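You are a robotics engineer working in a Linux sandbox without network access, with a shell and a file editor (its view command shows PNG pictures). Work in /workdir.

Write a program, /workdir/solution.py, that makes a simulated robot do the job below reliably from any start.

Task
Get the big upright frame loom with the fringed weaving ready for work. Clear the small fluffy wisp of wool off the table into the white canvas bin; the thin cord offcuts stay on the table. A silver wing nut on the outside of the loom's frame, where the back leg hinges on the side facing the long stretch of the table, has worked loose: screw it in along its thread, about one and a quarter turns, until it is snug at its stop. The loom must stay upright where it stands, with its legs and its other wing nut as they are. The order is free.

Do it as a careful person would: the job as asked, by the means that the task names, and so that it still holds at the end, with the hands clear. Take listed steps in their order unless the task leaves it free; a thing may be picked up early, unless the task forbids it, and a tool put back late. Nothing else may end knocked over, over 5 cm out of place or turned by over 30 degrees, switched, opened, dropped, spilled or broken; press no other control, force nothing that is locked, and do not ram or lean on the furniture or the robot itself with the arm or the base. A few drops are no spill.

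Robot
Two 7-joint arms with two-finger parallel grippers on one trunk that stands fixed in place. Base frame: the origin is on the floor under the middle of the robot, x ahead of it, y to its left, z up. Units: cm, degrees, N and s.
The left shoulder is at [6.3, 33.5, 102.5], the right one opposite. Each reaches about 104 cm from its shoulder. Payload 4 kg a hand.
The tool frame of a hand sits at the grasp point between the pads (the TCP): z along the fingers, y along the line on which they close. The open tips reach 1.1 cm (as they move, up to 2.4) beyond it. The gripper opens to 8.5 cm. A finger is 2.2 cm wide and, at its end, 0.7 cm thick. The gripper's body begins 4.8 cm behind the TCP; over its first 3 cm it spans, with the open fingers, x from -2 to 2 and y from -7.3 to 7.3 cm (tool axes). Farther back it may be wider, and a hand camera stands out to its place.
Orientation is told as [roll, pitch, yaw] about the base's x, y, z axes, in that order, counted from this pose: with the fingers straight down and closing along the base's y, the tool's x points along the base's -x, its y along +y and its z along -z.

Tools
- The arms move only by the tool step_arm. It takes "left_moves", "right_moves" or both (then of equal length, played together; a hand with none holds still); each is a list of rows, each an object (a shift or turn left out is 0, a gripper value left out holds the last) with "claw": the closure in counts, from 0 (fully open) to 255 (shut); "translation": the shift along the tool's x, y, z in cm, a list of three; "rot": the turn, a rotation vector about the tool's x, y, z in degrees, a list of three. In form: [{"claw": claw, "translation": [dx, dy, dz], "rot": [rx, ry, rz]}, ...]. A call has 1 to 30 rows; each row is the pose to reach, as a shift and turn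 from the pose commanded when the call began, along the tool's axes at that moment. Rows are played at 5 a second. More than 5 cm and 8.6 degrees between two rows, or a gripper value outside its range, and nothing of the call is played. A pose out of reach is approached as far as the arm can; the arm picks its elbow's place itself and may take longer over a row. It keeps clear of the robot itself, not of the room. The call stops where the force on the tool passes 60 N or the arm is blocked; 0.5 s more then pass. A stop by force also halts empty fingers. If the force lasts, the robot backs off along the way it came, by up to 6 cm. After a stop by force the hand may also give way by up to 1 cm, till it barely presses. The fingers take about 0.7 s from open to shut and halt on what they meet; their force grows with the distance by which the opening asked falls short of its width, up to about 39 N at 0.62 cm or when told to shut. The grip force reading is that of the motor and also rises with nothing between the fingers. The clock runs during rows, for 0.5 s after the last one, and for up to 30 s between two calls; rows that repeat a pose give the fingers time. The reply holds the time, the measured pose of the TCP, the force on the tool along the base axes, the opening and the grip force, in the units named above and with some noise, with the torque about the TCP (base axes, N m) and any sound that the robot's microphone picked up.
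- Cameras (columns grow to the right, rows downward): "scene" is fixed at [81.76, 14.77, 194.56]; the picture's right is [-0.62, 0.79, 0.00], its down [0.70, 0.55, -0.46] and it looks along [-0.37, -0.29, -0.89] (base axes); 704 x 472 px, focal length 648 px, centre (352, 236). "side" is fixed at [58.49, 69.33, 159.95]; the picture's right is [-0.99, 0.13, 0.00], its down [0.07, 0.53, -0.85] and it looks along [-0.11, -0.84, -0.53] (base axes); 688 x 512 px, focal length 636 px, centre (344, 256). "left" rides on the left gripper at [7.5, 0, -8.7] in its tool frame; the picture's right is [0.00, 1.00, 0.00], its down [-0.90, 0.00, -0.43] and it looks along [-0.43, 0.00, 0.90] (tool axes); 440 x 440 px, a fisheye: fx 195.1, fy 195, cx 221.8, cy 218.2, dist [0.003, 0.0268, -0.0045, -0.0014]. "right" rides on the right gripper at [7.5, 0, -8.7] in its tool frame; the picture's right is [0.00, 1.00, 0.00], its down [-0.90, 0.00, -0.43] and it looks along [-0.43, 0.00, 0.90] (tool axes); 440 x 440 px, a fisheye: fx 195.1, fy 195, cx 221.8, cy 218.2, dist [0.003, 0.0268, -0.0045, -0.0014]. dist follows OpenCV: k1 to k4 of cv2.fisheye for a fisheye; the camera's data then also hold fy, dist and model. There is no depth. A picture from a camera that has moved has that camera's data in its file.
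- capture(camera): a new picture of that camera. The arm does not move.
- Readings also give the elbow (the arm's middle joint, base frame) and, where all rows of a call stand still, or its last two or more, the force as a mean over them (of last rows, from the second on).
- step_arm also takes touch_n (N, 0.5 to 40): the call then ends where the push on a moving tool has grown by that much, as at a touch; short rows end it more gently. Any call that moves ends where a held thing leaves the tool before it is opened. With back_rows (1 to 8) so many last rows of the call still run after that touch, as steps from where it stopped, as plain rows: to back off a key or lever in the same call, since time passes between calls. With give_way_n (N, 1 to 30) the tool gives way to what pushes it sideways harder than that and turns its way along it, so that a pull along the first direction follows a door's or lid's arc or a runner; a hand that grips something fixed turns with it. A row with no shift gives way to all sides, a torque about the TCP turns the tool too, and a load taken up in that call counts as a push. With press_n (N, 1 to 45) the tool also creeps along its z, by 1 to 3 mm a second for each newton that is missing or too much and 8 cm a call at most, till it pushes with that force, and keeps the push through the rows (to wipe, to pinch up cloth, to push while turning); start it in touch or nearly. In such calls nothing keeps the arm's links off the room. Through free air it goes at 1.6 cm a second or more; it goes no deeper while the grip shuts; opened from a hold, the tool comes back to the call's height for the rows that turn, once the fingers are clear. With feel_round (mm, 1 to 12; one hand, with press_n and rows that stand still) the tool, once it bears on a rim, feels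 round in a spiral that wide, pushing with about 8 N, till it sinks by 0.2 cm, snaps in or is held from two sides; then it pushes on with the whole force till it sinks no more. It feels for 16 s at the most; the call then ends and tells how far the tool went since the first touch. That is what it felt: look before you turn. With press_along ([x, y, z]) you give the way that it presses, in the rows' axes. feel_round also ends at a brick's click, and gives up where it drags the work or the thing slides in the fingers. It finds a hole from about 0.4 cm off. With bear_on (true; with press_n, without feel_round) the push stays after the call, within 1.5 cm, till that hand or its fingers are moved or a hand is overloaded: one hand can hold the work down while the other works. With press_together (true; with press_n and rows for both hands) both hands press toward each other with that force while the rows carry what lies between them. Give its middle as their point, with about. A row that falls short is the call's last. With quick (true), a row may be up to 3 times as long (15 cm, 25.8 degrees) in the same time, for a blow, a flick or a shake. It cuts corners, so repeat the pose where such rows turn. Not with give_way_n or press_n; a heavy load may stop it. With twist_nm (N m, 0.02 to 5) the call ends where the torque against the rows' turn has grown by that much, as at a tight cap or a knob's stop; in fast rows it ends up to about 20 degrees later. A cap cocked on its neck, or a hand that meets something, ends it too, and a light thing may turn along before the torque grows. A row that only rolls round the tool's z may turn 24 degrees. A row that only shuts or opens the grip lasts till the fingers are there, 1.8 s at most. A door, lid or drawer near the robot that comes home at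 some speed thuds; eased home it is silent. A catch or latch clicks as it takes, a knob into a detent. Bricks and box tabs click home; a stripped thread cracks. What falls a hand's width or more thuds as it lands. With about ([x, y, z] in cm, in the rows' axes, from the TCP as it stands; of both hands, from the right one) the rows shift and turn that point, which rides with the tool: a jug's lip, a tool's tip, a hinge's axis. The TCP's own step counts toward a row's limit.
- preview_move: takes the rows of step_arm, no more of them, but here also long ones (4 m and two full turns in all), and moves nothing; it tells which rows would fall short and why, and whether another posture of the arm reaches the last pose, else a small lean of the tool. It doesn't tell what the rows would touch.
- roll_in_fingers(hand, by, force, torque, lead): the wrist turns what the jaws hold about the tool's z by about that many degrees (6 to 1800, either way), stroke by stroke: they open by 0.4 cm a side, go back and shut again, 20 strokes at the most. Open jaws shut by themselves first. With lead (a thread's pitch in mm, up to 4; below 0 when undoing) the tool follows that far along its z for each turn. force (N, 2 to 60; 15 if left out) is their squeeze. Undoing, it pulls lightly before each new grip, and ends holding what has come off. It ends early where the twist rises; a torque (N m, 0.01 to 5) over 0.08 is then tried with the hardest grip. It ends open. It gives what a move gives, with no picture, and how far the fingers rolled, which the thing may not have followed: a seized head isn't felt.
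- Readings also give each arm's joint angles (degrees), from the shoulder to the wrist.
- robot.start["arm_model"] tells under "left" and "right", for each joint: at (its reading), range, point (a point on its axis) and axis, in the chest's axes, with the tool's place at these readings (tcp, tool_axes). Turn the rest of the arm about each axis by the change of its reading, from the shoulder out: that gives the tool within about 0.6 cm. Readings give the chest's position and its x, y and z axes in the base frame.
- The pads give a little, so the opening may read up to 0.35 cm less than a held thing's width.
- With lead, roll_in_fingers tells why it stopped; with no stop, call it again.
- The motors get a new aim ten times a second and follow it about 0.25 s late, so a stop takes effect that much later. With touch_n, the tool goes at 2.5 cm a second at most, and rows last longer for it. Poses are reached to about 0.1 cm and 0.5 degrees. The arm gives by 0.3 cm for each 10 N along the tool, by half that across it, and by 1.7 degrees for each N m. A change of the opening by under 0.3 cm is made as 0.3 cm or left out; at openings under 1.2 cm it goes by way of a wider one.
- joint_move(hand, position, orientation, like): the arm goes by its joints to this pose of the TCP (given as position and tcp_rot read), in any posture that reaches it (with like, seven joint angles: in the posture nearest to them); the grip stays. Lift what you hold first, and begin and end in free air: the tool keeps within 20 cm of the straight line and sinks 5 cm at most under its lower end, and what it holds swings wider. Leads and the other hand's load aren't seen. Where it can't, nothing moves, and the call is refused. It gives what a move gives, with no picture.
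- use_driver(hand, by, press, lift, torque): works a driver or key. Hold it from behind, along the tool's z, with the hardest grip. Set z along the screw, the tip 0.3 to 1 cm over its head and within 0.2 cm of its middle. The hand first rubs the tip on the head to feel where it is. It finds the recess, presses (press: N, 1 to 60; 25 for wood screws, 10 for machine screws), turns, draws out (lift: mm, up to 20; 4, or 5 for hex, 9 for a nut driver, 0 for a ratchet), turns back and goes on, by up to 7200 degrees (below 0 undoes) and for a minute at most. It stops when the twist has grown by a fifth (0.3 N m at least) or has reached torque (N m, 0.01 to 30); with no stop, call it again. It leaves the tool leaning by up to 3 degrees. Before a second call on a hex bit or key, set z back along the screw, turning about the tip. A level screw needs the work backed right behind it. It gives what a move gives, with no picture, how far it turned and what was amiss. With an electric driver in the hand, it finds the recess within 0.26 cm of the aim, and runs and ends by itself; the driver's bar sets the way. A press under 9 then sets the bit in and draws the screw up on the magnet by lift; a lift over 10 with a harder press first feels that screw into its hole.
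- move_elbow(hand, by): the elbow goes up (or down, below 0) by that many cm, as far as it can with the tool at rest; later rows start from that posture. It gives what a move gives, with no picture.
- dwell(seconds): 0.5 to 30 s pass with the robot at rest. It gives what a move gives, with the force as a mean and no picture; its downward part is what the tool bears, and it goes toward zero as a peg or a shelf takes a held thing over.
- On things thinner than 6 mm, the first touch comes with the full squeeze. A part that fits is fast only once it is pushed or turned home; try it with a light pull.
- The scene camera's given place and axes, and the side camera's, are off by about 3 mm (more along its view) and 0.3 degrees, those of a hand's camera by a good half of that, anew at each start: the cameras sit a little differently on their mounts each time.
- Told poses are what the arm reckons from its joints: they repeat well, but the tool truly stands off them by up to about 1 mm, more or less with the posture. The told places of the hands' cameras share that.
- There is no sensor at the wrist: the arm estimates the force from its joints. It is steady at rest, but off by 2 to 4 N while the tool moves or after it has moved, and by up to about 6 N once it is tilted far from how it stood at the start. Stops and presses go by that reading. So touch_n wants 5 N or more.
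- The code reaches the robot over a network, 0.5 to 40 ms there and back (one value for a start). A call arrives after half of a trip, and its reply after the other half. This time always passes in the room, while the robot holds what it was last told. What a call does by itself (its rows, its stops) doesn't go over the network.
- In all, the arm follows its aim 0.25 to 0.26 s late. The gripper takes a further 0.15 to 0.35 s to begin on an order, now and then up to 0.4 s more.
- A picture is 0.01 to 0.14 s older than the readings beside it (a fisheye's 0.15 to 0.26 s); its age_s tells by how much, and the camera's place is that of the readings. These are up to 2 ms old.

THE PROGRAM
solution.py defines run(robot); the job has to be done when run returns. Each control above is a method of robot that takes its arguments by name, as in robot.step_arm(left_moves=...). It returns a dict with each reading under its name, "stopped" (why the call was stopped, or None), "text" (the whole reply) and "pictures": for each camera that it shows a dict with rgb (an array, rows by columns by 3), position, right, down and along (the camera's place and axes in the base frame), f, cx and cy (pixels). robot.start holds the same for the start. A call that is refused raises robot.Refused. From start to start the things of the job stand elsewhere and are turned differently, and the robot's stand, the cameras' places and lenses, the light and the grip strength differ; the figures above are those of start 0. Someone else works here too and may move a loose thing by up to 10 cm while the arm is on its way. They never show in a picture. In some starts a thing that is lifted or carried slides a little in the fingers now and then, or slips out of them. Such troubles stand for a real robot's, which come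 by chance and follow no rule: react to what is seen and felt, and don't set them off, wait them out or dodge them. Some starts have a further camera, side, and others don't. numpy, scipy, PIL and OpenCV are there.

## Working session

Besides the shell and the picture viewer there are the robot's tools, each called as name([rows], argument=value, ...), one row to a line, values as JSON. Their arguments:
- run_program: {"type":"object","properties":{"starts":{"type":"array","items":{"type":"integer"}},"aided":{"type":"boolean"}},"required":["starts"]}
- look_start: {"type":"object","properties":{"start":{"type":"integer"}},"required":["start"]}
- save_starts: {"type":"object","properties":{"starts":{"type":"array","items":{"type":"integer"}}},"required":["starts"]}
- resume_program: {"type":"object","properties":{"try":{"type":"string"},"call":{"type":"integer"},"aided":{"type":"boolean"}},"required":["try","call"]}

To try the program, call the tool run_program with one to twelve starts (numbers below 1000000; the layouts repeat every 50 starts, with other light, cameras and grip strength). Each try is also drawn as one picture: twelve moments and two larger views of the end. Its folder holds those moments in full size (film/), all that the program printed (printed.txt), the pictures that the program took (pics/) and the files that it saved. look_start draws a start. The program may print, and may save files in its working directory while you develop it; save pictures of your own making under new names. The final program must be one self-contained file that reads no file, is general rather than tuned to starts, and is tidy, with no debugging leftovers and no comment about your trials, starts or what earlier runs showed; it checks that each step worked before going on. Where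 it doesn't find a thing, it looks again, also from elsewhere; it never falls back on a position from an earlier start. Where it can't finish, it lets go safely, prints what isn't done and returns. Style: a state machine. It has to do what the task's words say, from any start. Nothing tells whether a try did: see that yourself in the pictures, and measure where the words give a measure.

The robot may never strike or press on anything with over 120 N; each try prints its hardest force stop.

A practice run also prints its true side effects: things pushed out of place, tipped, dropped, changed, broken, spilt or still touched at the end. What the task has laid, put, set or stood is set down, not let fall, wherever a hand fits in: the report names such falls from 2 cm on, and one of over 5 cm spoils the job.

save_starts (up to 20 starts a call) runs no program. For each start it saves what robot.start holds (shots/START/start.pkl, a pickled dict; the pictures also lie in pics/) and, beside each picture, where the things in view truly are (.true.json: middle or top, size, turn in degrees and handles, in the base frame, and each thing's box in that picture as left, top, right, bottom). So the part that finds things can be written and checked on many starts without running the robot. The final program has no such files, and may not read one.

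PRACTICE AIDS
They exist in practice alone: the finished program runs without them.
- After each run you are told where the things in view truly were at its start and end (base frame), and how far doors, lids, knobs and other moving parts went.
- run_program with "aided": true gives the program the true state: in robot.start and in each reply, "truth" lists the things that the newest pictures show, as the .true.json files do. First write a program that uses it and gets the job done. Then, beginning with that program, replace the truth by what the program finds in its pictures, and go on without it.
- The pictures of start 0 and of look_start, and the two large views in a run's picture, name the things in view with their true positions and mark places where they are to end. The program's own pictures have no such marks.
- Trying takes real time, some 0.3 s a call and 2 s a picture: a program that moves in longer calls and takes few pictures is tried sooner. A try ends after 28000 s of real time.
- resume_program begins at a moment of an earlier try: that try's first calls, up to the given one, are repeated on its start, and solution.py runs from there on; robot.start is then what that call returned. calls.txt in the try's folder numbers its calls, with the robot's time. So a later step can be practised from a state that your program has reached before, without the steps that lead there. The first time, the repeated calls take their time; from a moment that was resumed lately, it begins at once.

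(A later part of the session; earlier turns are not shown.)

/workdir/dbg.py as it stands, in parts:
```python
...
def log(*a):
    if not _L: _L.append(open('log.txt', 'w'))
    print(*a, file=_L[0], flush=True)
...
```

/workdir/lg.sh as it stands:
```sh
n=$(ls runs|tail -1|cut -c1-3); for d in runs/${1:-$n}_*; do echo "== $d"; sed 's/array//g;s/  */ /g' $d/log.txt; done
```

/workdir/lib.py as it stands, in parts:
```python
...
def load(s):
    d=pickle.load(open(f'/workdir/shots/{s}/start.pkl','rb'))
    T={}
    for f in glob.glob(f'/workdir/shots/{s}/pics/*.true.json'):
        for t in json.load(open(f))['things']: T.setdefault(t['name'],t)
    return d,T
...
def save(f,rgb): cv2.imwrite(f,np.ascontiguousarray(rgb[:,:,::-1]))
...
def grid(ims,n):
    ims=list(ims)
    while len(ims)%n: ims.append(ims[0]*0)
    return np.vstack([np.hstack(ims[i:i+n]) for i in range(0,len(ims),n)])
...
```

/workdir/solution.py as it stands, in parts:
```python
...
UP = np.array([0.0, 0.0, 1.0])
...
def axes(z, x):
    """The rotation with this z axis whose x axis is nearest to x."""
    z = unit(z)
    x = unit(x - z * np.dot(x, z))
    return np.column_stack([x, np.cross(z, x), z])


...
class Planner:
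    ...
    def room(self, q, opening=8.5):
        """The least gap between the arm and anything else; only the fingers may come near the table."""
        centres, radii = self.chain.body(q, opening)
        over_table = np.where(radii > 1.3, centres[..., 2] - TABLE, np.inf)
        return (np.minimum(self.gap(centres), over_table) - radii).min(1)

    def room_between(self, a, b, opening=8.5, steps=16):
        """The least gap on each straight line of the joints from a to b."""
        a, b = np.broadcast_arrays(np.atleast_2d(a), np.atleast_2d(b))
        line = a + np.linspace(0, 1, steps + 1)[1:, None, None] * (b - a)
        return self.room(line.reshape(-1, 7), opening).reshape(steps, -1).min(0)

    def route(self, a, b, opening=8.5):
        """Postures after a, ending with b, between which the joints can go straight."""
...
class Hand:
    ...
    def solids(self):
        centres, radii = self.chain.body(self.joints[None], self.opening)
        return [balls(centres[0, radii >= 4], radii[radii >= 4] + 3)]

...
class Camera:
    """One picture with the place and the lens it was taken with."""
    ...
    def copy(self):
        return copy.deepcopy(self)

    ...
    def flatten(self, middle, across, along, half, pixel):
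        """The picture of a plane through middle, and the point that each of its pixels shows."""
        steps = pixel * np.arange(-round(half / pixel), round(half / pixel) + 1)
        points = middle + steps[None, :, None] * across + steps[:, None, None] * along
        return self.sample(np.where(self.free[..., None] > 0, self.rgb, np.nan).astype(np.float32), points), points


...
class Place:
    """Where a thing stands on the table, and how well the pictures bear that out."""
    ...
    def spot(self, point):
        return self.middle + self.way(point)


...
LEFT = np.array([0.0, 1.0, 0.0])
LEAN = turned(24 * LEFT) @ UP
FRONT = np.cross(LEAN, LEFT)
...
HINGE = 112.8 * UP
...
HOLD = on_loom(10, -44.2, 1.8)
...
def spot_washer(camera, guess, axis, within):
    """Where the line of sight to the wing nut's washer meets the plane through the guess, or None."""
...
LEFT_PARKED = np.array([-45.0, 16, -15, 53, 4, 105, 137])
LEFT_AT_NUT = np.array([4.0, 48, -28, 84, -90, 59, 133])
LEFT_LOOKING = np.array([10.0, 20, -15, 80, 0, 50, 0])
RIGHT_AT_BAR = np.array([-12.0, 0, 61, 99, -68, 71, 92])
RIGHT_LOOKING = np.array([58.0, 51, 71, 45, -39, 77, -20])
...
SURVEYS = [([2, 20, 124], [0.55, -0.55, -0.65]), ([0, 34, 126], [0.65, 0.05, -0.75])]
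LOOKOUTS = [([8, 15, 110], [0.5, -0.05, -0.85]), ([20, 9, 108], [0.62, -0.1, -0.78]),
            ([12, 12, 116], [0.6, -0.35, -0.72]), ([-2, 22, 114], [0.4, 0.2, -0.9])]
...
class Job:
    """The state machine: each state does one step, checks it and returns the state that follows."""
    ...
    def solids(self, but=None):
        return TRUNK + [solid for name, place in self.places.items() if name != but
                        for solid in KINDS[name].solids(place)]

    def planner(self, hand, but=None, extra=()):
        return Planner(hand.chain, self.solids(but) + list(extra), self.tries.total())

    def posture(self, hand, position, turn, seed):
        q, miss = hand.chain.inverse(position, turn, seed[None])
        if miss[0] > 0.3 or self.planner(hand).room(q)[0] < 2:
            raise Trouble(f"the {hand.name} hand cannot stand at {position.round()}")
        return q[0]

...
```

```bash
cd /workdir; cat > t_route.py <<'E'
import sys,time;from lib import load
from solution import *
from types import SimpleNamespace as NS
np.set_printoptions(precision=0,suppress=True,linewidth=170)
def places(nut):
    n=nut*[1,1,0];P=lambda x,y:Place(n+[x,y,0],0)
    return {'loom':P(0,0),'bin':P(-5.1,31.9),'spool':P(-13.8,12),'rope ball':P(27.1,10.4),'round basket':P(29,41),'square basket':P(30,-39.5)}
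def fake(s):
    d,T=load(s);j=Job(NS(start=d));j.places=places(np.array(T['left wing nut']['pivot']));j.left.reply=dict(d);j.right.reply=dict(d);return j,d,T
def go(j,h,q,name,out):
    o=j.left if h is j.right else j.right
    pl=j.planner(h,extra=o.solids());a=h.joints
    try:
        r=pl.route(a,q);m=min(pl.room_between(x,y,8.5,30)[0] for x,y in zip([a]+r,r));out.append('%s %d %.1f'%(name,len(r),m))
    except Trouble as e: out.append(name+' FAIL %s'%pl.room(np.array([a,q])))
    h.reply[h.name+'_joint angles']=q
if __name__=='__main__':
  for s in map(int,sys.argv[1:]):
    j,d,T=fake(s);out=[];L=j.loom
    def P(h,p,R,seed,name):
        try: q=j.posture(h,p,R,seed);go(j,h,q,name,out);return q
        except Trouble as e: out.append(name+' UNREACH')
    P(j.right,L.spot(HOLD)+10*FRONT,axes(-FRONT,LEAN),RIGHT_AT_BAR,'bar')
    P(j.left,L.spot(HINGE)+10*LEFT,axes(-LEFT,UP),LEFT_AT_NUT,'nut')
    for i,(p,z) in enumerate(SURVEYS):
        q=P(j.left,L.spot(p),axes(z,UP),LEFT_LOOKING,'sv%d'%i)
        if s==0: print(q)
    go(j,j.left,LEFT_PARKED,'park',out)
    for i,(p,z) in enumerate(LOOKOUTS):
        q=P(j.right,L.spot(p),axes(z,UP),RIGHT_LOOKING,'lo%d'%i)
        if s==0: print(q)
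    print(s,L.middle[:2],' | '.join(out))
E
time python3 t_route.py 0 1 2 3 4 5 6 7 8 9 10 11
```

```text
[ 12.  15. -25.  75.  -4.  42.  14.]
[ 35.  11.  -6.  68.  30.  71. -47.]
[ 68.  40.  75.  72. -35.  64.  -6.]
[ 52.  47.  70.  65. -42.  55.  -3.]
[ 67.  49.  86.  59. -28.  70. -34.]
[ 77.  26.  70.  77. -32.  68.  17.]
0 [ 56. -24.] bar 2 6.0 | nut 1 4.4 | sv0 1 5.4 | sv1 1 13.3 | park 1 13.3 | lo0 2 6.3 | lo1 1 6.0 | lo2 1 6.0 | lo3 1 7.3
1 [ 51. -19.] bar 2 6.1 | nut 1 4.1 | sv0 1 5.4 | sv1 1 13.5 | park 1 13.1 | lo0 2 4.3 | lo1 1 4.6 | lo2 1 5.9 | lo3 2 4.7
2 [ 56. -19.] bar 2 7.6 | nut 1 4.3 | sv0 1 5.5 | sv1 1 13.3 | park 1 13.9 | lo0 2 5.3 | lo1 1 6.1 | lo2 1 6.0 | lo3 1 6.5
3 [ 56. -19.] bar 2 7.1 | nut 1 4.4 | sv0 1 5.6 | sv1 1 13.3 | park 1 13.9 | lo0 2 5.3 | lo1 1 6.1 | lo2 1 6.0 | lo3 1 6.5
4 [ 61. -14.] bar 2 8.3 | nut 2 4.8 | sv0 1 5.7 | sv1 1 13.1 | park 1 15.1 | lo0 2 6.3 | lo1 1 6.1 | lo2 UNREACH | lo3 1 5.9
5 [ 56. -19.] bar 2 7.0 | nut 1 4.6 | sv0 1 5.6 | sv1 1 13.3 | park 1 13.9 | lo0 2 5.3 | lo1 1 6.1 | lo2 1 6.0 | lo3 1 6.5
6 [ 61. -19.] bar 2 8.1 | nut 2 5.1 | sv0 1 5.7 | sv1 1 13.1 | park 1 14.6 | lo0 2 6.1 | lo1 1 6.1 | lo2 1 6.0 | lo3 1 7.5
7 [ 56. -19.] bar 2 7.7 | nut 1 4.3 | sv0 1 5.6 | sv1 1 13.3 | park 1 13.9 | lo0 2 5.3 | lo1 1 6.1 | lo2 1 6.0 | lo3 1 6.5
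8 [ 61. -19.] bar 2 8.0 | nut 2 4.6 | sv0 1 5.7 | sv1 1 13.1 | park 1 14.6 | lo0 2 6.1 | lo1 1 6.1 | lo2 1 6.0 | lo3 1 7.5
9 [ 56. -19.] bar 2 8.1 | nut 1 4.5 | sv0 1 5.6 | sv1 1 13.3 | park 1 13.9 | lo0 2 5.3 | lo1 1 6.1 | lo2 1 6.0 | lo3 1 6.5
10 [ 56. -14.] bar 2 7.2 | nut 2 4.5 | sv0 1 5.6 | sv1 1 13.3 | park 1 14.5 | lo0 2 6.3 | lo1 1 6.1 | lo2 1 6.0 | lo3 1 5.8
11 [ 56. -24.] bar 2 6.1 | nut 1 4.3 | sv0 1 5.4 | sv1 1 13.3 | park 1 13.3 | lo0 2 6.3 | lo1 1 6.0 | lo2 1 6.0 | lo3 1 7.3
real	0m22.169s
user	0m20.110s
sys	0m1.997s
```

run_program(starts=[0], aided=true)

```text
start 0: the program ran to its end; ended at 254 s after 161 calls; force stops 0; side effects: none; picture: runs/021_start0/film.png
truly, at the start (base frame, cm): wisp of wool middle [82.5, -30.6, 76.1], turned 70.0 degrees; left wing nut middle [56.4, -23.8, 112.8], turned to 450.0 degrees (shut 0.0, open 450.0); chunky yarn ball middle [52.2, 0.2, 91.8], turned -90.0 degrees; frame loom middle [51.8, -47.5, 102.8], turned -90.0 degrees; canvas storage bin middle [52.1, 7.8, 86.5], turned -90.0 degrees; coil of white roving middle [51.6, 4.8, 82.5], turned -90.0 degrees; left loom leg middle [64.0, -24.9, 95.0], turned to 48.0 degrees (shut 0.0, open 80.0); cotton warp spool middle [42.6, -12.3, 82.5], turned -90.0 degrees; cotton fringe cord middle [37.2, -33.1, 80.8]; cotton fringe cord middle [37.0, -31.3, 80.3]; cotton fringe cord middle [37.3, -34.0, 81.0]; cotton fringe cord middle [36.8, -29.3, 79.8]
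truly, at the end (base frame, cm): wisp of wool middle [51.5, 7.9, 90.2], turned -117.0 degrees; left wing nut middle [55.7, -23.8, 112.7], turned to -0.0 degrees (shut 0.0, open 450.0); chunky yarn ball middle [52.2, 0.3, 91.8], turned -90.0 degrees; left loom leg middle [63.4, -24.8, 95.0], turned to 48.3 degrees (shut 0.0, open 80.0); coil of white roving middle [51.6, 4.8, 82.5], turned -90.0 degrees; canvas storage bin middle [52.1, 7.8, 86.5], turned -90.0 degrees; bundle of black silk middle [79.6, 12.9, 96.4], turned -110.0 degrees; cotton warp spool middle [42.6, -12.3, 82.5], turned -90.0 degrees; bundle of olive silk middle [88.4, 7.0, 97.6], turned -70.0 degrees; cord offcut middle [59.1, -10.2, 75.4]; bamboo cane middle [43.0, -6.7, 75.6], turned -90.0 degrees; cord offcut middle [61.8, -11.5, 75.3]; cord offcut middle [57.1, -15.5, 75.4]; cord offcut middle [66.8, -4.8, 75.1]; cord offcut middle [53.8, -16.7, 75.4]; cord offcut middle [64.1, -13.6, 75.5]
truly, parts that move: left wing nut turns from 0 (shut) to 450 (open) degrees: 450 at the start, -0.2 to 450 on the way, -0 at the end; left loom leg turns from 0 (shut) to 80 (open) degrees: 48 at the start, 47.4 to 48.6 on the way, 48.3 at the end; right loom leg turns from 0 (shut) to 80 (open) degrees: 48 at the start, 47.9 to 48.6 on the way, 48.3 at the end; right wing nut turns from 0 (shut) to 450 (open) degrees: 120 at the start, 120 to 120 on the way, 120 at the end
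```

```bash
cd /workdir; bash lg.sh
```

```text
== runs/021_start0
survey #0 t0 cpu2 loom[ 56. -24.5]-1 m0.68 bin[51.5 7.4]0 m0.66 rope b[ 83.4 -14.9]0 m0.69 spool[ 42.6 -12.8]0 m0.59
steady_loom #14 t29 cpu1 [ 58.7 -68.6 122.7] w1.87
find_nut #33 t52 cpu1 nut [ 56.3 -24.5 112.9] yaw 0.0 wings -152.0 turned 0 true 450.0
turn_nut #46 t70 cpu0 nut [ 56.3 -24.5 112.9] yaw 0.0 wings 17.0 turned 169 true 282.9
turn_nut #59 t92 cpu0 nut [ 56.3 -24.5 112.9] yaw 0.0 wings 6.0 turned 338 true 108.6
turn_nut #86 t123 cpu0 nut [ 56.3 -24.5 112.9] yaw 0.0 wings -55.0 turned 457 true -0.1
check_nut #89 t125 cpu0 nut [ 56.3 -24.5 112.9] yaw 0.0 wings -70.0 turned 442 true -0.0
leave_loom #92 t130 cpu0 
look_around #106 t156 cpu4 loom[ 56.3 -24.5]0 m0.00 bin[51.5 7.4]0 m0.66 rope b[ 83.4 -14.9]0 m0.69 spool[ 42.6 -12.8]0 m0.59 round [85.7 17.1]0 m0.72 square[ 86.2 -63.9]-3 m0.67
find_wisp #115 t179 cpu2 [ 82.4 -30.4] 70 m0.95 lit0 true [82.5, -30.6, 76.1] 70.0 0
reach_wisp #124 t198 cpu3 w7.3 drag False room [3.2 3.6 3.9 4.1 4.5 5.1] true [82.5, -30.6, 76.1] 70.0 0
grip_wisp #130 t206 cpu0 at [ 81.2 -25.9 88.5] w2.21 true [81.8, -26.7, 86.8] 92.0 6
carry_wisp #136 t216 cpu1 at [ 51.5 7.1 107. ] w2.21 true [51.5, 7.9, 105.1] -120.0 3
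 ! 138 step_arm stopped in row 12 (right hand): the force on the tool changed by as much as was asked; the commanded pose now 
 ! 140 step_arm stopped in row 6 (right hand): the force on the tool changed by as much as was asked; the commanded pose now l
set_down #143 t231 cpu0 at [ 51.4 7. 107. ] w5.88 true [51.5, 7.9, 90.2] -117.0 0
check_wisp #144 t232 cpu0 true [51.5, 7.9, 90.2] -117.0 0
find_wisp #159 t250 cpu3 true [51.5, 7.9, 90.2] -117.0 0
finish #161 t254 cpu0 
```

View /workdir/runs/021_start0/film.png

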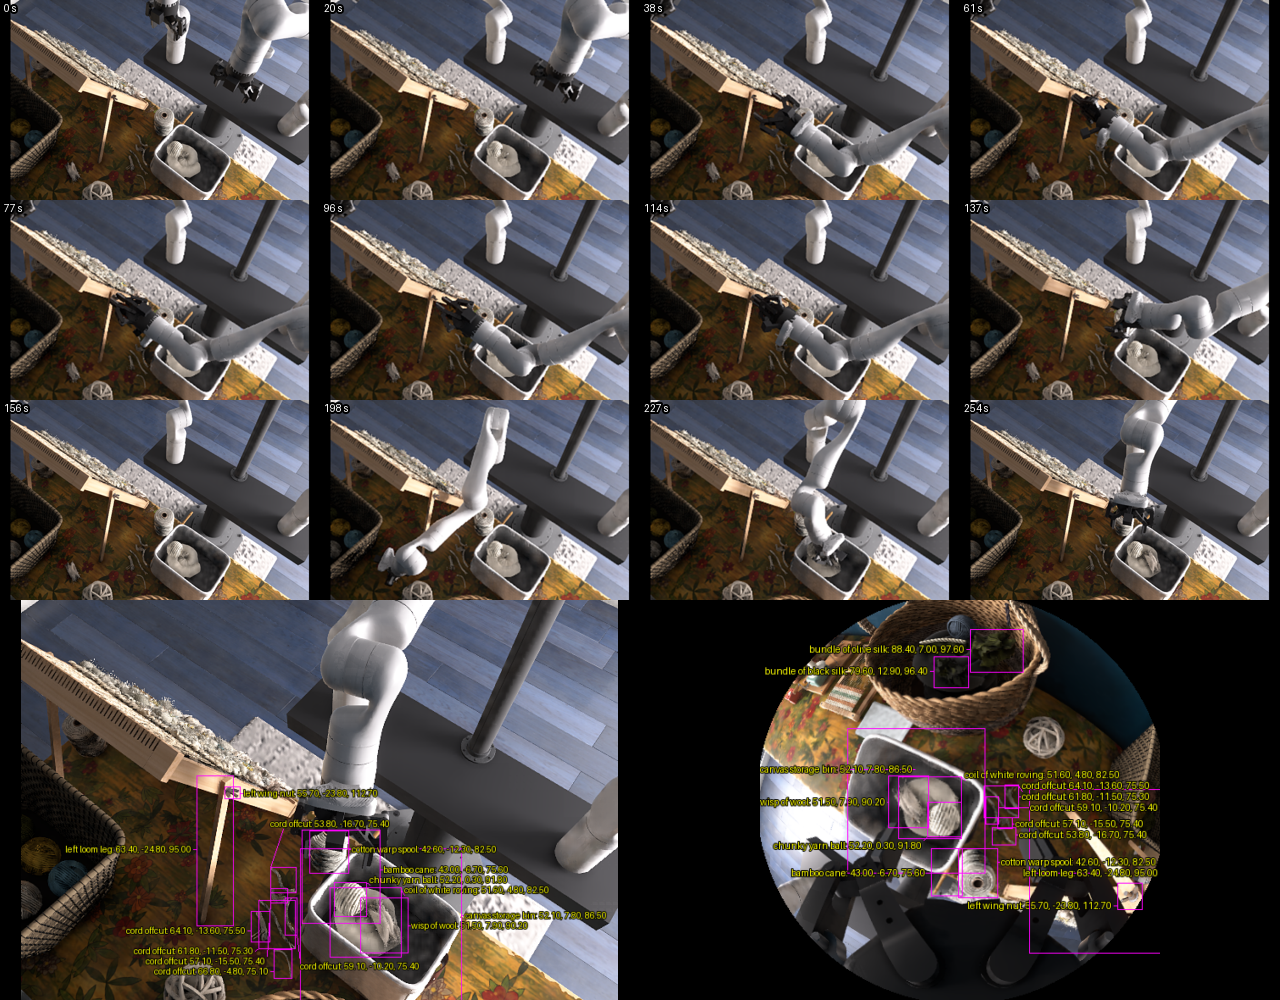

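run_program(starts=[1,2,3,4,6,8], aided=true)

```text
start 1: the program ran to its end; ended at 240 s after 158 calls; force stops 0; side effects: none; picture: runs/022_start1/film.png
truly, at the start (base frame, cm): wisp of wool middle [71.4, -27.3, 76.1], turned 49.0 degrees; left wing nut middle [51.4, -18.8, 112.8], turned to 450.0 degrees (shut 0.0, open 450.0); chunky yarn ball middle [47.2, 5.2, 91.8], turned -90.0 degrees; frame loom middle [46.8, -42.5, 102.8], turned -90.0 degrees; left loom leg middle [59.0, -19.9, 95.0], turned to 48.0 degrees (shut 0.0, open 80.0); canvas storage bin middle [47.1, 12.8, 86.5], turned -90.0 degrees; coil of white roving middle [46.6, 9.8, 82.5], turned -90.0 degrees; cotton warp spool middle [37.6, -7.3, 82.5], turned -90.0 degrees; cotton fringe cord middle [32.2, -28.1, 80.8]; cotton fringe cord middle [32.3, -29.0, 81.0]; cotton fringe cord middle [32.0, -26.3, 80.3]; cotton fringe cord middle [31.8, -24.3, 79.8]; cotton fringe cord middle [32.1, -31.1, 80.9]
truly, at the end (base frame, cm): wisp of wool middle [46.2, 13.2, 90.2], turned -103.0 degrees; left wing nut middle [51.1, -18.8, 112.7], turned to -0.0 degrees (shut 0.0, open 450.0); chunky yarn ball middle [47.2, 5.2, 91.8], turned -90.0 degrees; left loom leg middle [58.8, -19.8, 95.0], turned to 48.3 degrees (shut 0.0, open 80.0); coil of white roving middle [46.6, 9.8, 82.5], turned -90.0 degrees; canvas storage bin middle [47.1, 12.8, 86.5], turned -90.0 degrees; bundle of black silk middle [74.7, 17.9, 96.4], turned -110.0 degrees; cotton warp spool middle [37.6, -7.3, 82.5], turned -90.0 degrees; bundle of olive silk middle [83.4, 12.1, 97.6], turned -70.0 degrees; cord offcut middle [54.1, -5.2, 75.4]; bamboo cane middle [38.0, -1.7, 75.6],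 turned -90.0 degrees; cord offcut middle [56.8, -6.5, 75.3]; cord offcut middle [52.1, -10.4, 75.4]; cord offcut middle [61.8, 0.2, 75.1]; cord offcut middle [48.8, -11.7, 75.4]; cord offcut middle [59.1, -8.6, 75.5]
truly, parts that move: left wing nut turns from 0 (shut) to 450 (open) degrees: 450 at the start, -0.1 to 450 on the way, -0 at the end; left loom leg turns from 0 (shut) to 80 (open) degrees: 48 at the start, 47.6 to 48.3 on the way, 48.3 at the end; right loom leg turns from 0 (shut) to 80 (open) degrees: 48 at the start, 47.9 to 48.3 on the way, 48.3 at the end; right wing nut turns from 0 (shut) to 450 (open) degrees: 120 at the start, 120 to 120 on the way, 120 at the end

start 2: the program ran to its end; ended at 151 s after 106 calls; force stops 0; side effects: none; picture: runs/022_start2/film.png
truly, at the start (base frame, cm): wisp of wool middle [77.8, -23.0, 76.1], turned -5.0 degrees; left wing nut middle [56.4, -18.8, 112.8], turned to 450.0 degrees (shut 0.0, open 450.0); chunky yarn ball middle [52.2, 5.2, 91.8], turned -90.0 degrees; frame loom middle [51.8, -42.5, 102.8], turned -90.0 degrees; left loom leg middle [64.0, -19.9, 95.0], turned to 48.0 degrees (shut 0.0, open 80.0); canvas storage bin middle [52.1, 12.8, 86.5], turned -90.0 degrees; coil of white roving middle [51.6, 9.8, 82.5], turned -90.0 degrees
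truly, at the end (base frame, cm): wisp of wool middle [77.8, -23.0, 76.1], turned -5.0 degrees; left wing nut middle [56.4, -18.8, 112.7], turned to 450.0 degrees (shut 0.0, open 450.0); right wing nut middle [56.4, -66.3, 112.7], turned to 120.0 degrees (shut 0.0, open 450.0); frame loom middle [51.8, -42.5, 102.8], turned -90.0 degrees; right loom leg middle [64.1, -65.2, 95.0], turned to 48.2 degrees (shut 0.0, open 80.0)
truly, parts that move: left wing nut turns from 0 (shut) to 450 (open) degrees: 450 at the start, 450 to 450 on the way, 450 at the end; left loom leg turns from 0 (shut) to 80 (open) degrees: 48 at the start, 48 to 48.2 on the way, 48.2 at the end; right loom leg turns from 0 (shut) to 80 (open) degrees: 48 at the start, 48 to 48.2 on the way, 48.2 at the end; right wing nut turns from 0 (shut) to 450 (open) degrees: 120 at the start, 120 to 120 on the way, 120 at the end
Not done: the wing nut is not screwed home (4 tries to find the wing nut failed).
Not done: the wisp is not in the bin (the arm finds no free way).

start 3: the program ran to its end; ended at 142 s after 98 calls; force stops 0; side effects: none; picture: runs/022_start3/film.png
truly, at the start (base frame, cm): wisp of wool middle [73.1, -14.4, 76.1], turned 81.0 degrees; left wing nut middle [56.4, -18.8, 112.8], turned to 450.0 degrees (shut 0.0, open 450.0); chunky yarn ball middle [52.2, 5.2, 91.8], turned -90.0 degrees; frame loom middle [51.8, -42.5, 102.8], turned -90.0 degrees; left loom leg middle [64.0, -19.9, 95.0], turned to 48.0 degrees (shut 0.0, open 80.0); cotton warp spool middle [42.6, -7.3, 82.5], turned -90.0 degrees; canvas storage bin middle [52.1, 12.8, 86.5], turned -90.0 degrees; cotton fringe cord middle [37.2, -28.1, 80.8]; cotton fringe cord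 middle [37.0, -26.3, 80.3]; cotton fringe cord middle [37.3, -29.0, 81.0]; cotton fringe cord middle [36.8, -24.3, 79.8]; coil of white roving middle [51.6, 9.8, 82.5], turned -90.0 degrees
truly, at the end (base frame, cm): wisp of wool middle [73.1, -14.4, 76.1], turned 81.0 degrees; left wing nut middle [56.3, -18.8, 112.7], turned to 450.0 degrees (shut 0.0, open 450.0); right wing nut middle [56.4, -66.2, 112.7], turned to 120.0 degrees (shut 0.0, open 450.0); frame loom middle [51.7, -42.5, 102.8], turned -90.0 degrees; right loom leg middle [64.0, -65.1, 95.0], turned to 48.1 degrees (shut 0.0, open 80.0)
truly, parts that move: left wing nut turns from 0 (shut) to 450 (open) degrees: 450 at the start, 450 to 450 on the way, 450 at the end; left loom leg turns from 0 (shut) to 80 (open) degrees: 48 at the start, 48 to 48.1 on the way, 48.1 at the end; right loom leg turns from 0 (shut) to 80 (open) degrees: 48 at the start, 48 to 48.1 on the way, 48.1 at the end; right wing nut turns from 0 (shut) to 450 (open) degrees: 120 at the start, 120 to 120 on the way, 120 at the end
Not done: the wing nut is not screwed home (4 tries to find the wing nut failed).
Not done: the wisp is not in the bin (the arm finds no free way).

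start 4: the program ran to its end; ended at 244 s after 159 calls; force stops 0; side effects: none; picture: runs/022_start4/film.png
truly, at the start (base frame, cm): wisp of wool middle [88.7, -17.7, 76.1], turned 100.0 degrees; left wing nut middle [61.4, -13.8, 112.8], turned to 450.0 degrees (shut 0.0, open 450.0); chunky yarn ball middle [57.2, 10.2, 91.8], turned -90.0 degrees; frame loom middle [56.8, -37.5, 102.8], turned -90.0 degrees
truly, at the end (base frame, cm): wisp of wool middle [56.4, 17.8, 90.2], turned -116.0 degrees; left wing nut middle [61.3, -13.8, 112.7], turned to -0.0 degrees (shut 0.0, open 450.0); chunky yarn ball middle [57.2, 10.2, 91.8], turned -90.0 degrees; left loom leg middle [69.0, -14.9, 95.0], turned to 48.4 degrees (shut 0.0, open 80.0); coil of white roving middle [56.6, 14.8, 82.5], turned -90.0 degrees; canvas storage bin middle [57.1, 17.8, 86.5], turned -90.0 degrees; bundle of black silk middle [84.7, 22.9, 96.4], turned -110.0 degrees; cotton warp spool middle [47.6, -2.3, 82.5], turned -90.0 degrees; bundle of olive silk middle [93.4, 17.0, 97.6], turned -70.0 degrees; cord offcut middle [64.1, -0.2, 75.4]; bamboo cane middle [48.0, 3.3, 75.6], turned -90.0 degrees; cord offcut middle [66.8, -1.5, 75.3]; cord offcut middle [62.1, -5.5, 75.4]; cord offcut middle [71.8, 5.2, 75.1]; cord offcut middle [58.8, -6.7, 75.4]; cord offcut middle [69.1, -3.6, 75.5]
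truly, parts that move: left wing nut turns from 0 (shut) to 450 (open) degrees: 450 at the start, -0.1 to 450 on the way, -0 at the end; left loom leg turns from 0 (shut) to 80 (open) degrees: 48 at the start, 47.7 to 48.4 on the way, 48.4 at the end; right loom leg turns from 0 (shut) to 80 (open) degrees: 48 at the start, 48 to 48.4 on the way, 48.4 at the end; right wing nut turns from 0 (shut) to 450 (open) degrees: 120 at the start, 120 to 120 on the way, 120 at the end

start 6: the program ran to its end; ended at 243 s after 147 calls; force stops 0; side effects: none; picture: runs/022_start6/film.png
truly, at the start (base frame, cm): wisp of wool middle [74.6, -8.4, 76.1], turned -85.0 degrees; left wing nut middle [61.4, -18.8, 112.8], turned to 450.0 degrees (shut 0.0, open 450.0); chunky yarn ball middle [57.2, 5.2, 91.8], turned -90.0 degrees; frame loom middle [56.8, -42.5, 102.8], turned -90.0 degrees; cotton warp spool middle [47.6, -7.3, 82.5], turned -90.0 degrees
truly, at the end (base frame, cm): wisp of wool middle [56.1, 12.8, 90.2], turned 47.0 degrees; left wing nut middle [61.5, -18.8, 112.7], turned to -0.0 degrees (shut 0.0, open 450.0); left loom leg middle [69.2, -19.9, 95.0], turned to 48.3 degrees (shut 0.0, open 80.0); chunky yarn ball middle [57.2, 5.2, 91.8], turned -90.0 degrees; bundle of black silk middle [84.7, 17.9, 96.4], turned -110.0 degrees; bundle of olive silk middle [93.4, 12.0, 97.6], turned -70.0 degrees; coil of white roving middle [56.6, 9.8, 82.5], turned -90.0 degrees; canvas storage bin middle [57.1, 12.8, 86.5], turned -90.0 degrees; cord offcut middle [69.1, -8.6, 75.5]; cord offcut middle [66.8, -6.5, 75.3]; cord offcut middle [64.1, -5.2, 75.4]; cord offcut middle [71.8, 0.2, 75.1]; ball of cotton rope middle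 [88.5, -8.9, 80.7], turned -90.0 degrees; cotton warp spool middle [47.6, -7.3, 82.5], turned -90.0 degrees; cord offcut middle [62.1, -10.5, 75.4]; cord offcut middle [58.8, -11.7, 75.4]
truly, parts that move: left wing nut turns from 0 (shut) to 450 (open) degrees: 450 at the start, -0.1 to 450 on the way, -0 at the end; left loom leg turns from 0 (shut) to 80 (open) degrees: 48 at the start, 47.5 to 48.3 on the way, 48.3 at the end; right loom leg turns from 0 (shut) to 80 (open) degrees: 48 at the start, 47.9 to 48.3 on the way, 48.3 at the end; right wing nut turns from 0 (shut) to 450 (open) degrees: 120 at the start, 120 to 120 on the way, 120 at the end
Not done: the wisp is not in the bin (the arm finds no way to the wisp).

start 8: the program ran to its end; ended at 206 s after 132 calls; force stops 0; side effects: none; picture: runs/022_start8/film.png
truly, at the start (base frame, cm): wisp of wool middle [82.8, -23.4, 76.1], turned -80.0 degrees; left wing nut middle [61.4, -18.8, 112.8], turned to 450.0 degrees (shut 0.0, open 450.0); chunky yarn ball middle [57.2, 5.2, 91.8], turned -90.0 degrees; frame loom middle [56.8, -42.5, 102.8], turned -90.0 degrees; cotton warp spool middle [47.6, -7.3, 82.5], turned -90.0 degrees
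truly, at the end (base frame, cm): wisp of wool middle [85.0, -17.0, 76.9], turned -6.0 degrees; left wing nut middle [61.3, -18.8, 112.7], turned to -0.0 degrees (shut 0.0, open 450.0); left loom leg middle [69.0, -19.8, 95.0], turned to 48.3 degrees (shut 0.0, open 80.0); ball of cotton rope middle [88.5, -8.9, 80.7], turned -90.0 degrees; cord offcut middle [69.1, -8.6, 75.5]; cord offcut middle [66.8, -6.5, 75.3]; cord offcut middle [71.8, 0.2, 75.1]; cord offcut middle [64.1, -5.2, 75.4]; yarn ball middle [88.0, -47.5, 79.5], turned 10.0 degrees; bundle of olive silk middle [93.4, 12.0, 97.6], turned -70.0 degrees; chunky yarn ball middle [57.2, 5.2, 91.8], turned -90.0 degrees; bundle of black silk middle [84.7, 17.9, 96.4], turned -110.0 degrees; yarn ball middle [97.5, -52.0, 79.5], turned 110.0 degrees; cotton warp spool middle [47.6, -7.3, 82.5], turned -90.0 degrees; frame loom middle [56.7, -42.5, 102.8], turned -90.0 degrees; coil of white roving middle [56.6, 9.8, 82.5], turned -90.0 degrees
truly, parts that move: left wing nut turns from 0 (shut) to 450 (open) degrees: 450 at the start, -0.2 to 450 on the way, -0 at the end; left loom leg turns from 0 (shut) to 80 (open) degrees: 48 at the start, 47.9 to 48.3 on the way, 48.3 at the end; right loom leg turns from 0 (shut) to 80 (open) degrees: 48 at the start, 48 to 48.3 on the way, 48.3 at the end; right wing nut turns from 0 (shut) to 450 (open) degrees: 120 at the start, 120 to 120 on the way, 120 at the end
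Not done: the wisp is not in the bin (the right arm cannot go there (it found no way there; nothing moved)).
```

```bash
cd /workdir; cat > lg.sh <<'E'
n=$(ls runs|tail -1|cut -c1-3); for d in runs/${1:-$n}_*$2; do echo "== $d"; sed 's/array//g;s/  */ /g;s/stopped in row//;s/(right hand): //;s/(left hand): /L /;s/the force on the tool changed by as much as was asked.*/touch/;s/nut \[[^]]*\] yaw [-0-9.]* wings/wg/;s/ cpu[01] / /' $d/log.txt | grep -v -E "^(finish|leave_loom|check_wisp)"; done
E
bash lg.sh
```

```text
== runs/022_start1
survey #0 t0 cpu2 loom[ 51. -19.1]-0 m0.61 bin[46.3 12.8]1 m0.77 rope b[78.6 -9.1]0 m0.66 spool[37.5 -7.4]0 m0.66
steady_loom #13 t25 [ 53.7 -63.5 122.7] w1.89
find_nut #32 t48 wg -156.0 turned 0 true 450.0
turn_nut #45 t66 wg 13.0 turned 169 true 286.6
turn_nut #58 t88 wg 2.0 turned 338 true 111.3
turn_nut #85 t119 wg -59.0 turned 457 true -0.1
check_nut #88 t121 wg -66.0 turned 450 true -0.0
look_around #105 t153 cpu4 loom[ 51.1 -19.3]0 m0.00 bin[46.3 12.8]1 m0.77 rope b[78.6 -9.1]0 m0.66 spool[37.5 -7.4]0 m0.66 round [80. 22.1]0 m0.77 square[ 80.9 -59.3]-3 m0.69
find_wisp #110 t165 [ 71.7 -27. ] 48 m0.94 lit0 true [71.4, -27.3, 76.1] 49.0 0
reach_wisp #119 t182 cpu3 w7.8 drag False room [2.7 2.6 2.5 2.6 3.3 4.1] true [71.4, -27.3, 76.1] 49.0 0
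grip_wisp #126 t193 at [ 74.1 -23.9 88.4] w2.24 true [74.5, -25.2, 87.1] 87.0 14
carry_wisp #132 t203 at [ 46.3 12.4 106.9] w1.84 true [46.3, 13.3, 105.3] -103.0 7
 ! 134 step_arm  12 touch
 ! 136 step_arm  4 touch
set_down #139 t217 at [ 46.3 12.4 107. ] w5.24 true [46.2, 13.2, 90.2] -103.0 0
find_wisp #156 t237 cpu3 true [46.2, 13.2, 90.2] -103.0 0
== runs/022_start2
survey #0 t0 cpu2 loom[ 55.9 -19.4]-0 m0.63 bin[51.2 12.3]0 m0.70 rope b[83.1 -9.4]0 m0.66 spool[42.4 -7.7]0 m0.64
steady_loom #13 t28 [ 58.1 -63.5 122.7] w1.88
find_nut #32 t50 wg -156.0 turned 0 true 450.0
turn_nut #39 t58 wg -156.0 turned 0 true 450.0
find_nut #55 t76 wg -156.0 turned 0 true 450.0
find_nut #71 t95 wg -156.0 turned 0 true 450.0
find_nut #87 t114 wg -156.0 turned 0 true 450.0
 TROUBLE 4 tries to find the wing nut failed
find_nut #87 t114 wg -156.0 turned 0 true 450.0
look_around #104 t144 cpu4 loom[ 56.3 -19.1]-1 m0.00 bin[51.2 12.3]0 m0.70 rope b[83.1 -9.4]0 m0.66 spool[42.4 -7.7]0 m0.64 round [85.3 21.8]0 m0.65 square[ 85.7 -58.8]-1 m0.64
 TROUBLE the arm finds no free way
find_wisp #104 t144 true [77.8, -23.0, 76.1] -5.0 0
== runs/022_start3
survey #0 t0 cpu2 loom[ 56.2 -19.3]3 m0.62 bin[51. 13.1]-0 m0.80 rope b[83. -9.2]0 m0.72 spool[42.6 -7.2]0 m0.60
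steady_loom #13 t28 [ 58.8 -63.5 122.7] w1.87
find_nut #32 t50 wg None turned 0 true 450.0
find_nut #48 t68 wg None turned 0 true 450.0
find_nut #64 t86 wg None turned 0 true 450.0
find_nut #80 t105 wg None turned 0 true 450.0
 TROUBLE 4 tries to find the wing nut failed
find_nut #80 t105 wg None turned 0 true 450.0
look_around #96 t134 cpu4 loom[ 56.2 -19.3]0 m0.00 bin[51. 13.1]-0 m0.80 rope b[83. -9.2]0 m0.72 spool[42.6 -7.2]0 m0.60 round [85.4 22. ]0 m0.74 square[ 85.4 -58.4]-2 m0.67
 TROUBLE the arm finds no free way
find_wisp #96 t134 true [73.1, -14.4, 76.1] 81.0 0
== runs/022_start4
survey #0 t0 cpu2 loom[ 61.5 -14.6]2 m0.68 bin[56.5 17.4]0 m0.68 rope b[88.6 -4.5]0 m0.78 spool[47.8 -2.7]0 m0.71
steady_loom #13 t25 [ 63.7 -58.6 122.7] w1.88
find_nut #32 t47 wg -152.0 turned 0 true 450.0
turn_nut #45 t64 wg 17.0 turned 169 true 282.7
turn_nut #58 t84 wg 6.0 turned 338 true 107.1
turn_nut #85 t116 wg -55.0 turned 457 true -0.1
check_nut #88 t118 wg -66.0 turned 446 true -0.1
look_around #104 t147 cpu4 loom[ 61.2 -14.4]0 m0.00 bin[56.5 17.4]0 m0.68 rope b[88.6 -4.5]0 m0.78 spool[47.8 -2.7]0 m0.71 round [90.4 27.2]0 m0.75 square[ 91.2 -53.6]-3 m0.69
find_wisp #113 t170 cpu2 [ 88.5 -17.4] 101 m0.98 lit0 true [88.7, -17.7, 76.1] 100.0 0
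reach_wisp #121 t187 cpu3 w7.0 drag False room [1.2 1.9 2.4 3.1 3.9 4.6] true [88.7, -17.7, 76.1] 100.0 0
grip_wisp #127 t195 at [ 88.5 -16.6 89.4] w2.41 true [89.3, -17.1, 87.7] 104.0 16
carry_wisp #133 t205 at [ 56.6 17.8 107.2] w2.41 true [56.6, 17.9, 105.2] -121.0 12
 ! 135 step_arm  12 touch
 ! 137 step_arm  3 touch
set_down #140 t220 at [ 56.5 17.8 107.1] w6.47 true [56.4, 17.8, 90.2] -116.0 0
find_wisp #157 t240 cpu2 true [56.4, 17.8, 90.2] -116.0 0
== runs/022_start6
survey #0 t0 cpu2 loom[ 61. -19.1]3 m0.62 bin[56.2 12.9]0 m0.72 spool[47.4 -7.2]0 m0.67
steady_loom #13 t26 [ 63.8 -63.5 122.7] w1.88
find_nut #32 t48 wg -156.0 turned 0 true 450.0
turn_nut #45 t65 wg 13.0 turned 169 true 286.4
turn_nut #58 t86 wg 2.0 turned 338 true 113.9
turn_nut #85 t120 wg -59.0 turned 457 true -0.1
check_nut #88 t122 wg -62.0 turned 454 true -0.0
look_around #104 t152 cpu4 loom[ 61.4 -19.6]0 m0.00 bin[56.2 12.9]0 m0.72 spool[47.4 -7.2]0 m0.67 rope b[88.2 -8.6]0 m0.55 round [90.1 22.3]0 m0.71 square[ 90.7 -58.1]-3 m0.67
find_wisp #113 t175 cpu2 [74.8 -8.3] 95 m0.95 lit85 true [74.6, -8.4, 76.1] -85.0 0
reach_wisp #122 t193 cpu3 w6.8 drag False room [3.2 3.8 4.2 4.1 4.7 5.1] true [74.6, -8.4, 76.1] -85.0 0
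grip_wisp #128 t201 at [75.7 -8.6 89.4] w2.56 true [75.8, -8.3, 88.0] -81.0 12
carry_wisp #134 t210 at [ 56.2 12.6 106.7] w2.56 true [56.1, 12.7, 105.3] 40.0 9
 ! 136 step_arm  14 touch
 ! 138 step_arm  4 touch
set_down #141 t226 at [ 56.3 12.6 106.8] w6.76 true [56.1, 12.8, 90.2] 47.0 0
find_wisp #145 t232 [109.5 5.5] 18 m0.57 lit70 true [56.1, 12.8, 90.2] 47.0 0
 TROUBLE the arm finds no way to the wisp
reach_wisp #145 t232 cpu7 w6.8 drag False room [3.5 4.1 4.5 4.5 4.9 5.1] true [56.1, 12.8, 90.2] 47.0 0
== runs/022_start8
survey #0 t0 cpu2 loom[ 61.1 -19.1]0 m0.75 bin[56.5 13. ]-0 m0.71 rope b[88.6 -9.2]0 m0.85 spool[47.7 -7.3]0 m0.67
steady_loom #13 t26 [ 63.5 -63.4 122.7] w1.88
find_nut #33 t49 wg -154.0 turned 0 true 450.0
turn_nut #46 t67 wg 15.0 turned 169 true 287.4
turn_nut #59 t88 wg 4.0 turned 338 true 114.6
turn_nut #86 t118 wg -57.0 turned 457 true -0.1
check_nut #89 t121 wg -66.0 turned 448 true -0.0
look_around #105 t150 cpu4 loom[ 61.2 -19.4]-0 m0.00 bin[56.5 13. ]-0 m0.71 rope b[88.6 -9.2]0 m0.85 spool[47.7 -7.3]0 m0.67 round [90.4 22.3]0 m0.62 square[ 89.7 -58.6]-5 m0.67
find_wisp #114 t171 cpu2 [ 82.7 -23.2] 99 m0.96 lit3 true [82.8, -23.4, 76.1] -80.0 0
reach_wisp #123 t195 cpu3 w6.4 drag False room [1.4 1.6 1.8 1.7 2.4 2.8] true [82.8, -23.4, 76.1] -80.0 0
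grip_wisp #129 t202 at [ 82.7 -19.1 91.2] w2.09 true [83.3, -20.0, 89.8] -59.0 17
 TROUBLE the right arm cannot go there (it found no way there; nothing moved)
carry_wisp #129 t202 at [ 82.7 -19.1 91.2] w2.09 true [83.3, -20.0, 89.8] -59.0 17
 sound 131 thud
```

```bash
cd /workdir; cat > t_nut.py <<'E'
import sys,glob,json;from lib import *
from solution import *
np.set_printoptions(precision=2,suppress=True,linewidth=170)
run=sys.argv[1];nut=np.array(eval(sys.argv[2]));fs=sorted(glob.glob(f'runs/{run}/pics/*_left.png'))[1:]
ims=[]
for f in fs[:int(sys.argv[3]) if len(sys.argv)>3 else 8]:
    c=Camera(pic(f));g=nut+[0,.15,0]
    w=spot_washer(c,g,LEFT,1.2);w2=spot_washer(c,g,LEFT,2.8);print(f[-12:],c.position-nut,None if w is None else w-g,None if w2 is None else w2-g)
    rgb,pts=c.flatten(g,np.cross(LEFT,UP),-UP,3,.025);im=gam(np.nan_to_num(rgb),.7).copy()
    if w is not None: cv2.circle(im,(int(120+(w-g)[0]*40),int(120-(w-g)[2]*40)),29,(0,255,0),1)
    ims.append(im)
save('/tmp/a.png',grid(ims,4))
E
python3 t_nut.py 022_start2 "[56.4,-19.3,112.8]"; cp /tmp/a.png /tmp/b.png; python3 t_nut.py 022_start3 "[56.4,-19.3,112.8]"; python3 -c "
import cv2,numpy as np;cv2.imwrite('/tmp/a.png',np.vstack([cv2.imread('/tmp/b.png'),cv2.imread('/tmp/a.png')]))"; sed -n 30,42p runs/022_start2/calls.txt | cut -c1-250
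```

```text
026_left.png [-0.47 12.88  7.65] [-0.08  0.   -0.05] [-0.08  0.   -0.05]
029_left.png [-0.01 12.93  0.49] [-0.15  0.    0.08] [-0.15  0.    0.08]
036_left.png [-0.02 12.91 -7.63] [-0.12  0.    0.  ] [-0.12  0.    0.  ]
039_left.png [ 0.03 12.92 -0.62] [-0.15  0.   -0.08] [-0.15  0.   -0.08]
054_left.png [ 0.15 13.89  7.57] [ 0.    0.   -0.05] [-0.33  0.    1.53]
057_left.png [-0.05 13.91  2.15] [-0.05  0.    0.03] [-0.05  0.    0.03]
063_left.png [-0.03 13.91 -5.88] [-0.08  0.   -0.08] [-0.08  0.   -0.08]
066_left.png [-0.09 13.9   1.15] [-0.15  0.   -0.08] [-0.15  0.   -0.08]
027_left.png [-0.21 13.01  7.57] [-0.33  0.   -0.08] [-0.62  0.    1.55]
030_left.png [-0.64 13.    2.11] [-0.33  0.    0.05] [-0.55  0.    1.58]
037_left.png [-0.67 12.96 -5.97] [0.17 0.   0.  ] [0.17 0.   0.  ]
040_left.png [-0.65 12.98  1.02] [ 0.2  0.  -0.2] [ 0.2  0.  -0.2]
046_left.png [-0.14 13.69  7.59] [-0.35  0.   -0.05] [-0.62  0.    1.55]
049_left.png [-0.61 13.72  2.09] [-0.38  0.    0.1 ] [-0.38  0.    0.1 ]
056_left.png [-0.67 13.71 -5.97] [ 0.17  0.   -0.05] [ 0.17  0.   -0.05]
059_left.png [-0.65 13.72  1.05] [ 0.15  0.   -0.17] [ 0.15  0.   -0.17]
30 48.8 s step_arm
31 49.8 s dwell
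32 49.8 s capture
33 51.7 s step_arm
34 52.5 s step_arm
35 53.4 s step_arm
36 54.5 s step_arm
37 55.9 s step_arm
38 57.2 s step_arm
39 58.1 s step_arm
40 58.9 s step_arm
41 62.2 s step_arm
42 63.7 s step_arm
```

View /tmp/a.png

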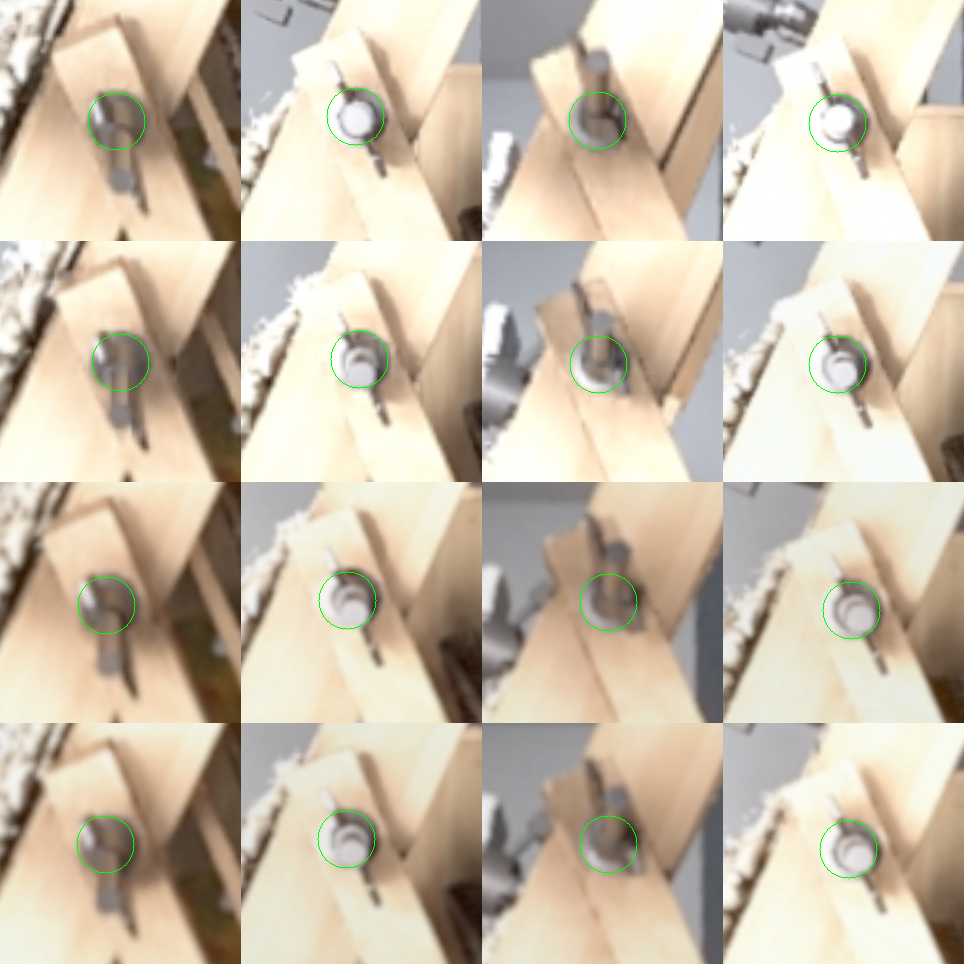

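```bash
cd /workdir; cp solution.py /tmp/sol_keep.py; cat > solution.py <<'E'
def run(robot):
    print({k:v for k,v in robot.start.items() if k in('left_position','left_tcp_rot','left_width','left_grasp_force','left_wrist_force','right_position','right_width','stopped')})
E
```

```text
(no output)
```

resume_program(try="022_start2", call=37)

```text
start 2: the program ran to its end; ended at 56 s after 0 calls; force stops 0; side effects: loom is still touched; wing nut left is still touched; picture: runs/023_start2/film.png
truly, at the start (base frame, cm): wisp of wool middle [77.8, -23.0, 76.1], turned -5.0 degrees; left wing nut middle [56.4, -18.8, 112.8], turned to 450.0 degrees (shut 0.0, open 450.0); chunky yarn ball middle [52.2, 5.2, 91.8], turned -90.0 degrees; frame loom middle [51.8, -42.5, 102.8], turned -90.0 degrees; left loom leg middle [64.0, -19.9, 95.0], turned to 48.0 degrees (shut 0.0, open 80.0); canvas storage bin middle [52.1, 12.8, 86.5], turned -90.0 degrees; coil of white roving middle [51.6, 9.8, 82.5], turned -90.0 degrees
truly, at the end (base frame, cm): wisp of wool middle [77.8, -23.0, 76.1], turned -5.0 degrees; left wing nut middle [56.4, -18.8, 112.8], turned to 450.0 degrees (shut 0.0, open 450.0); left loom leg middle [64.1, -19.9, 95.0], turned to 48.1 degrees (shut 0.0, open 80.0); right loom leg middle [64.1, -65.2, 95.0], turned to 48.1 degrees (shut 0.0, open 80.0); chunky yarn ball middle [52.2, 5.2, 91.8], turned -90.0 degrees; frame loom middle [51.8, -42.5, 102.8], turned -90.0 degrees; cotton warp spool middle [42.6, -7.3, 82.5], turned -90.0 degrees; cord offcut middle [53.8, -11.7, 75.4]; cord offcut middle [64.1, -8.6, 75.5]; cord offcut middle [59.1, -5.2, 75.4]; cord offcut middle [61.8, -6.5, 75.3]; cotton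 fringe cord middle [37.0, -26.3, 80.3]; cotton fringe cord middle [37.2, -28.2, 80.9]; cotton fringe cord middle [36.8, -24.3, 79.8]; cotton fringe cord middle [37.3, -29.1, 81.0]; coil of white roving middle [51.6, 9.8, 82.5], turned -90.0 degrees
truly, parts that move: left wing nut turns from 0 (shut) to 450 (open) degrees: 450 at the start, 450 to 450 on the way, 450 at the end; left loom leg turns from 0 (shut) to 80 (open) degrees: 48 at the start, 48 to 48.1 on the way, 48.1 at the end; right loom leg turns from 0 (shut) to 80 (open) degrees: 48 at the start, 48 to 48.1 on the way, 48.1 at the end
{'stopped': None, 'left_position': [56.33, -16.12, 112.73], 'left_tcp_rot': [89.6, -65.6, 179.7], 'left_wrist_force': [1.9, 4.7, -0.3], 'left_width': 0.2, 'left_grasp_force': 16.2, 'right_position': [57.52, -63.6, 122.91], 'right_width': 1.88}
```

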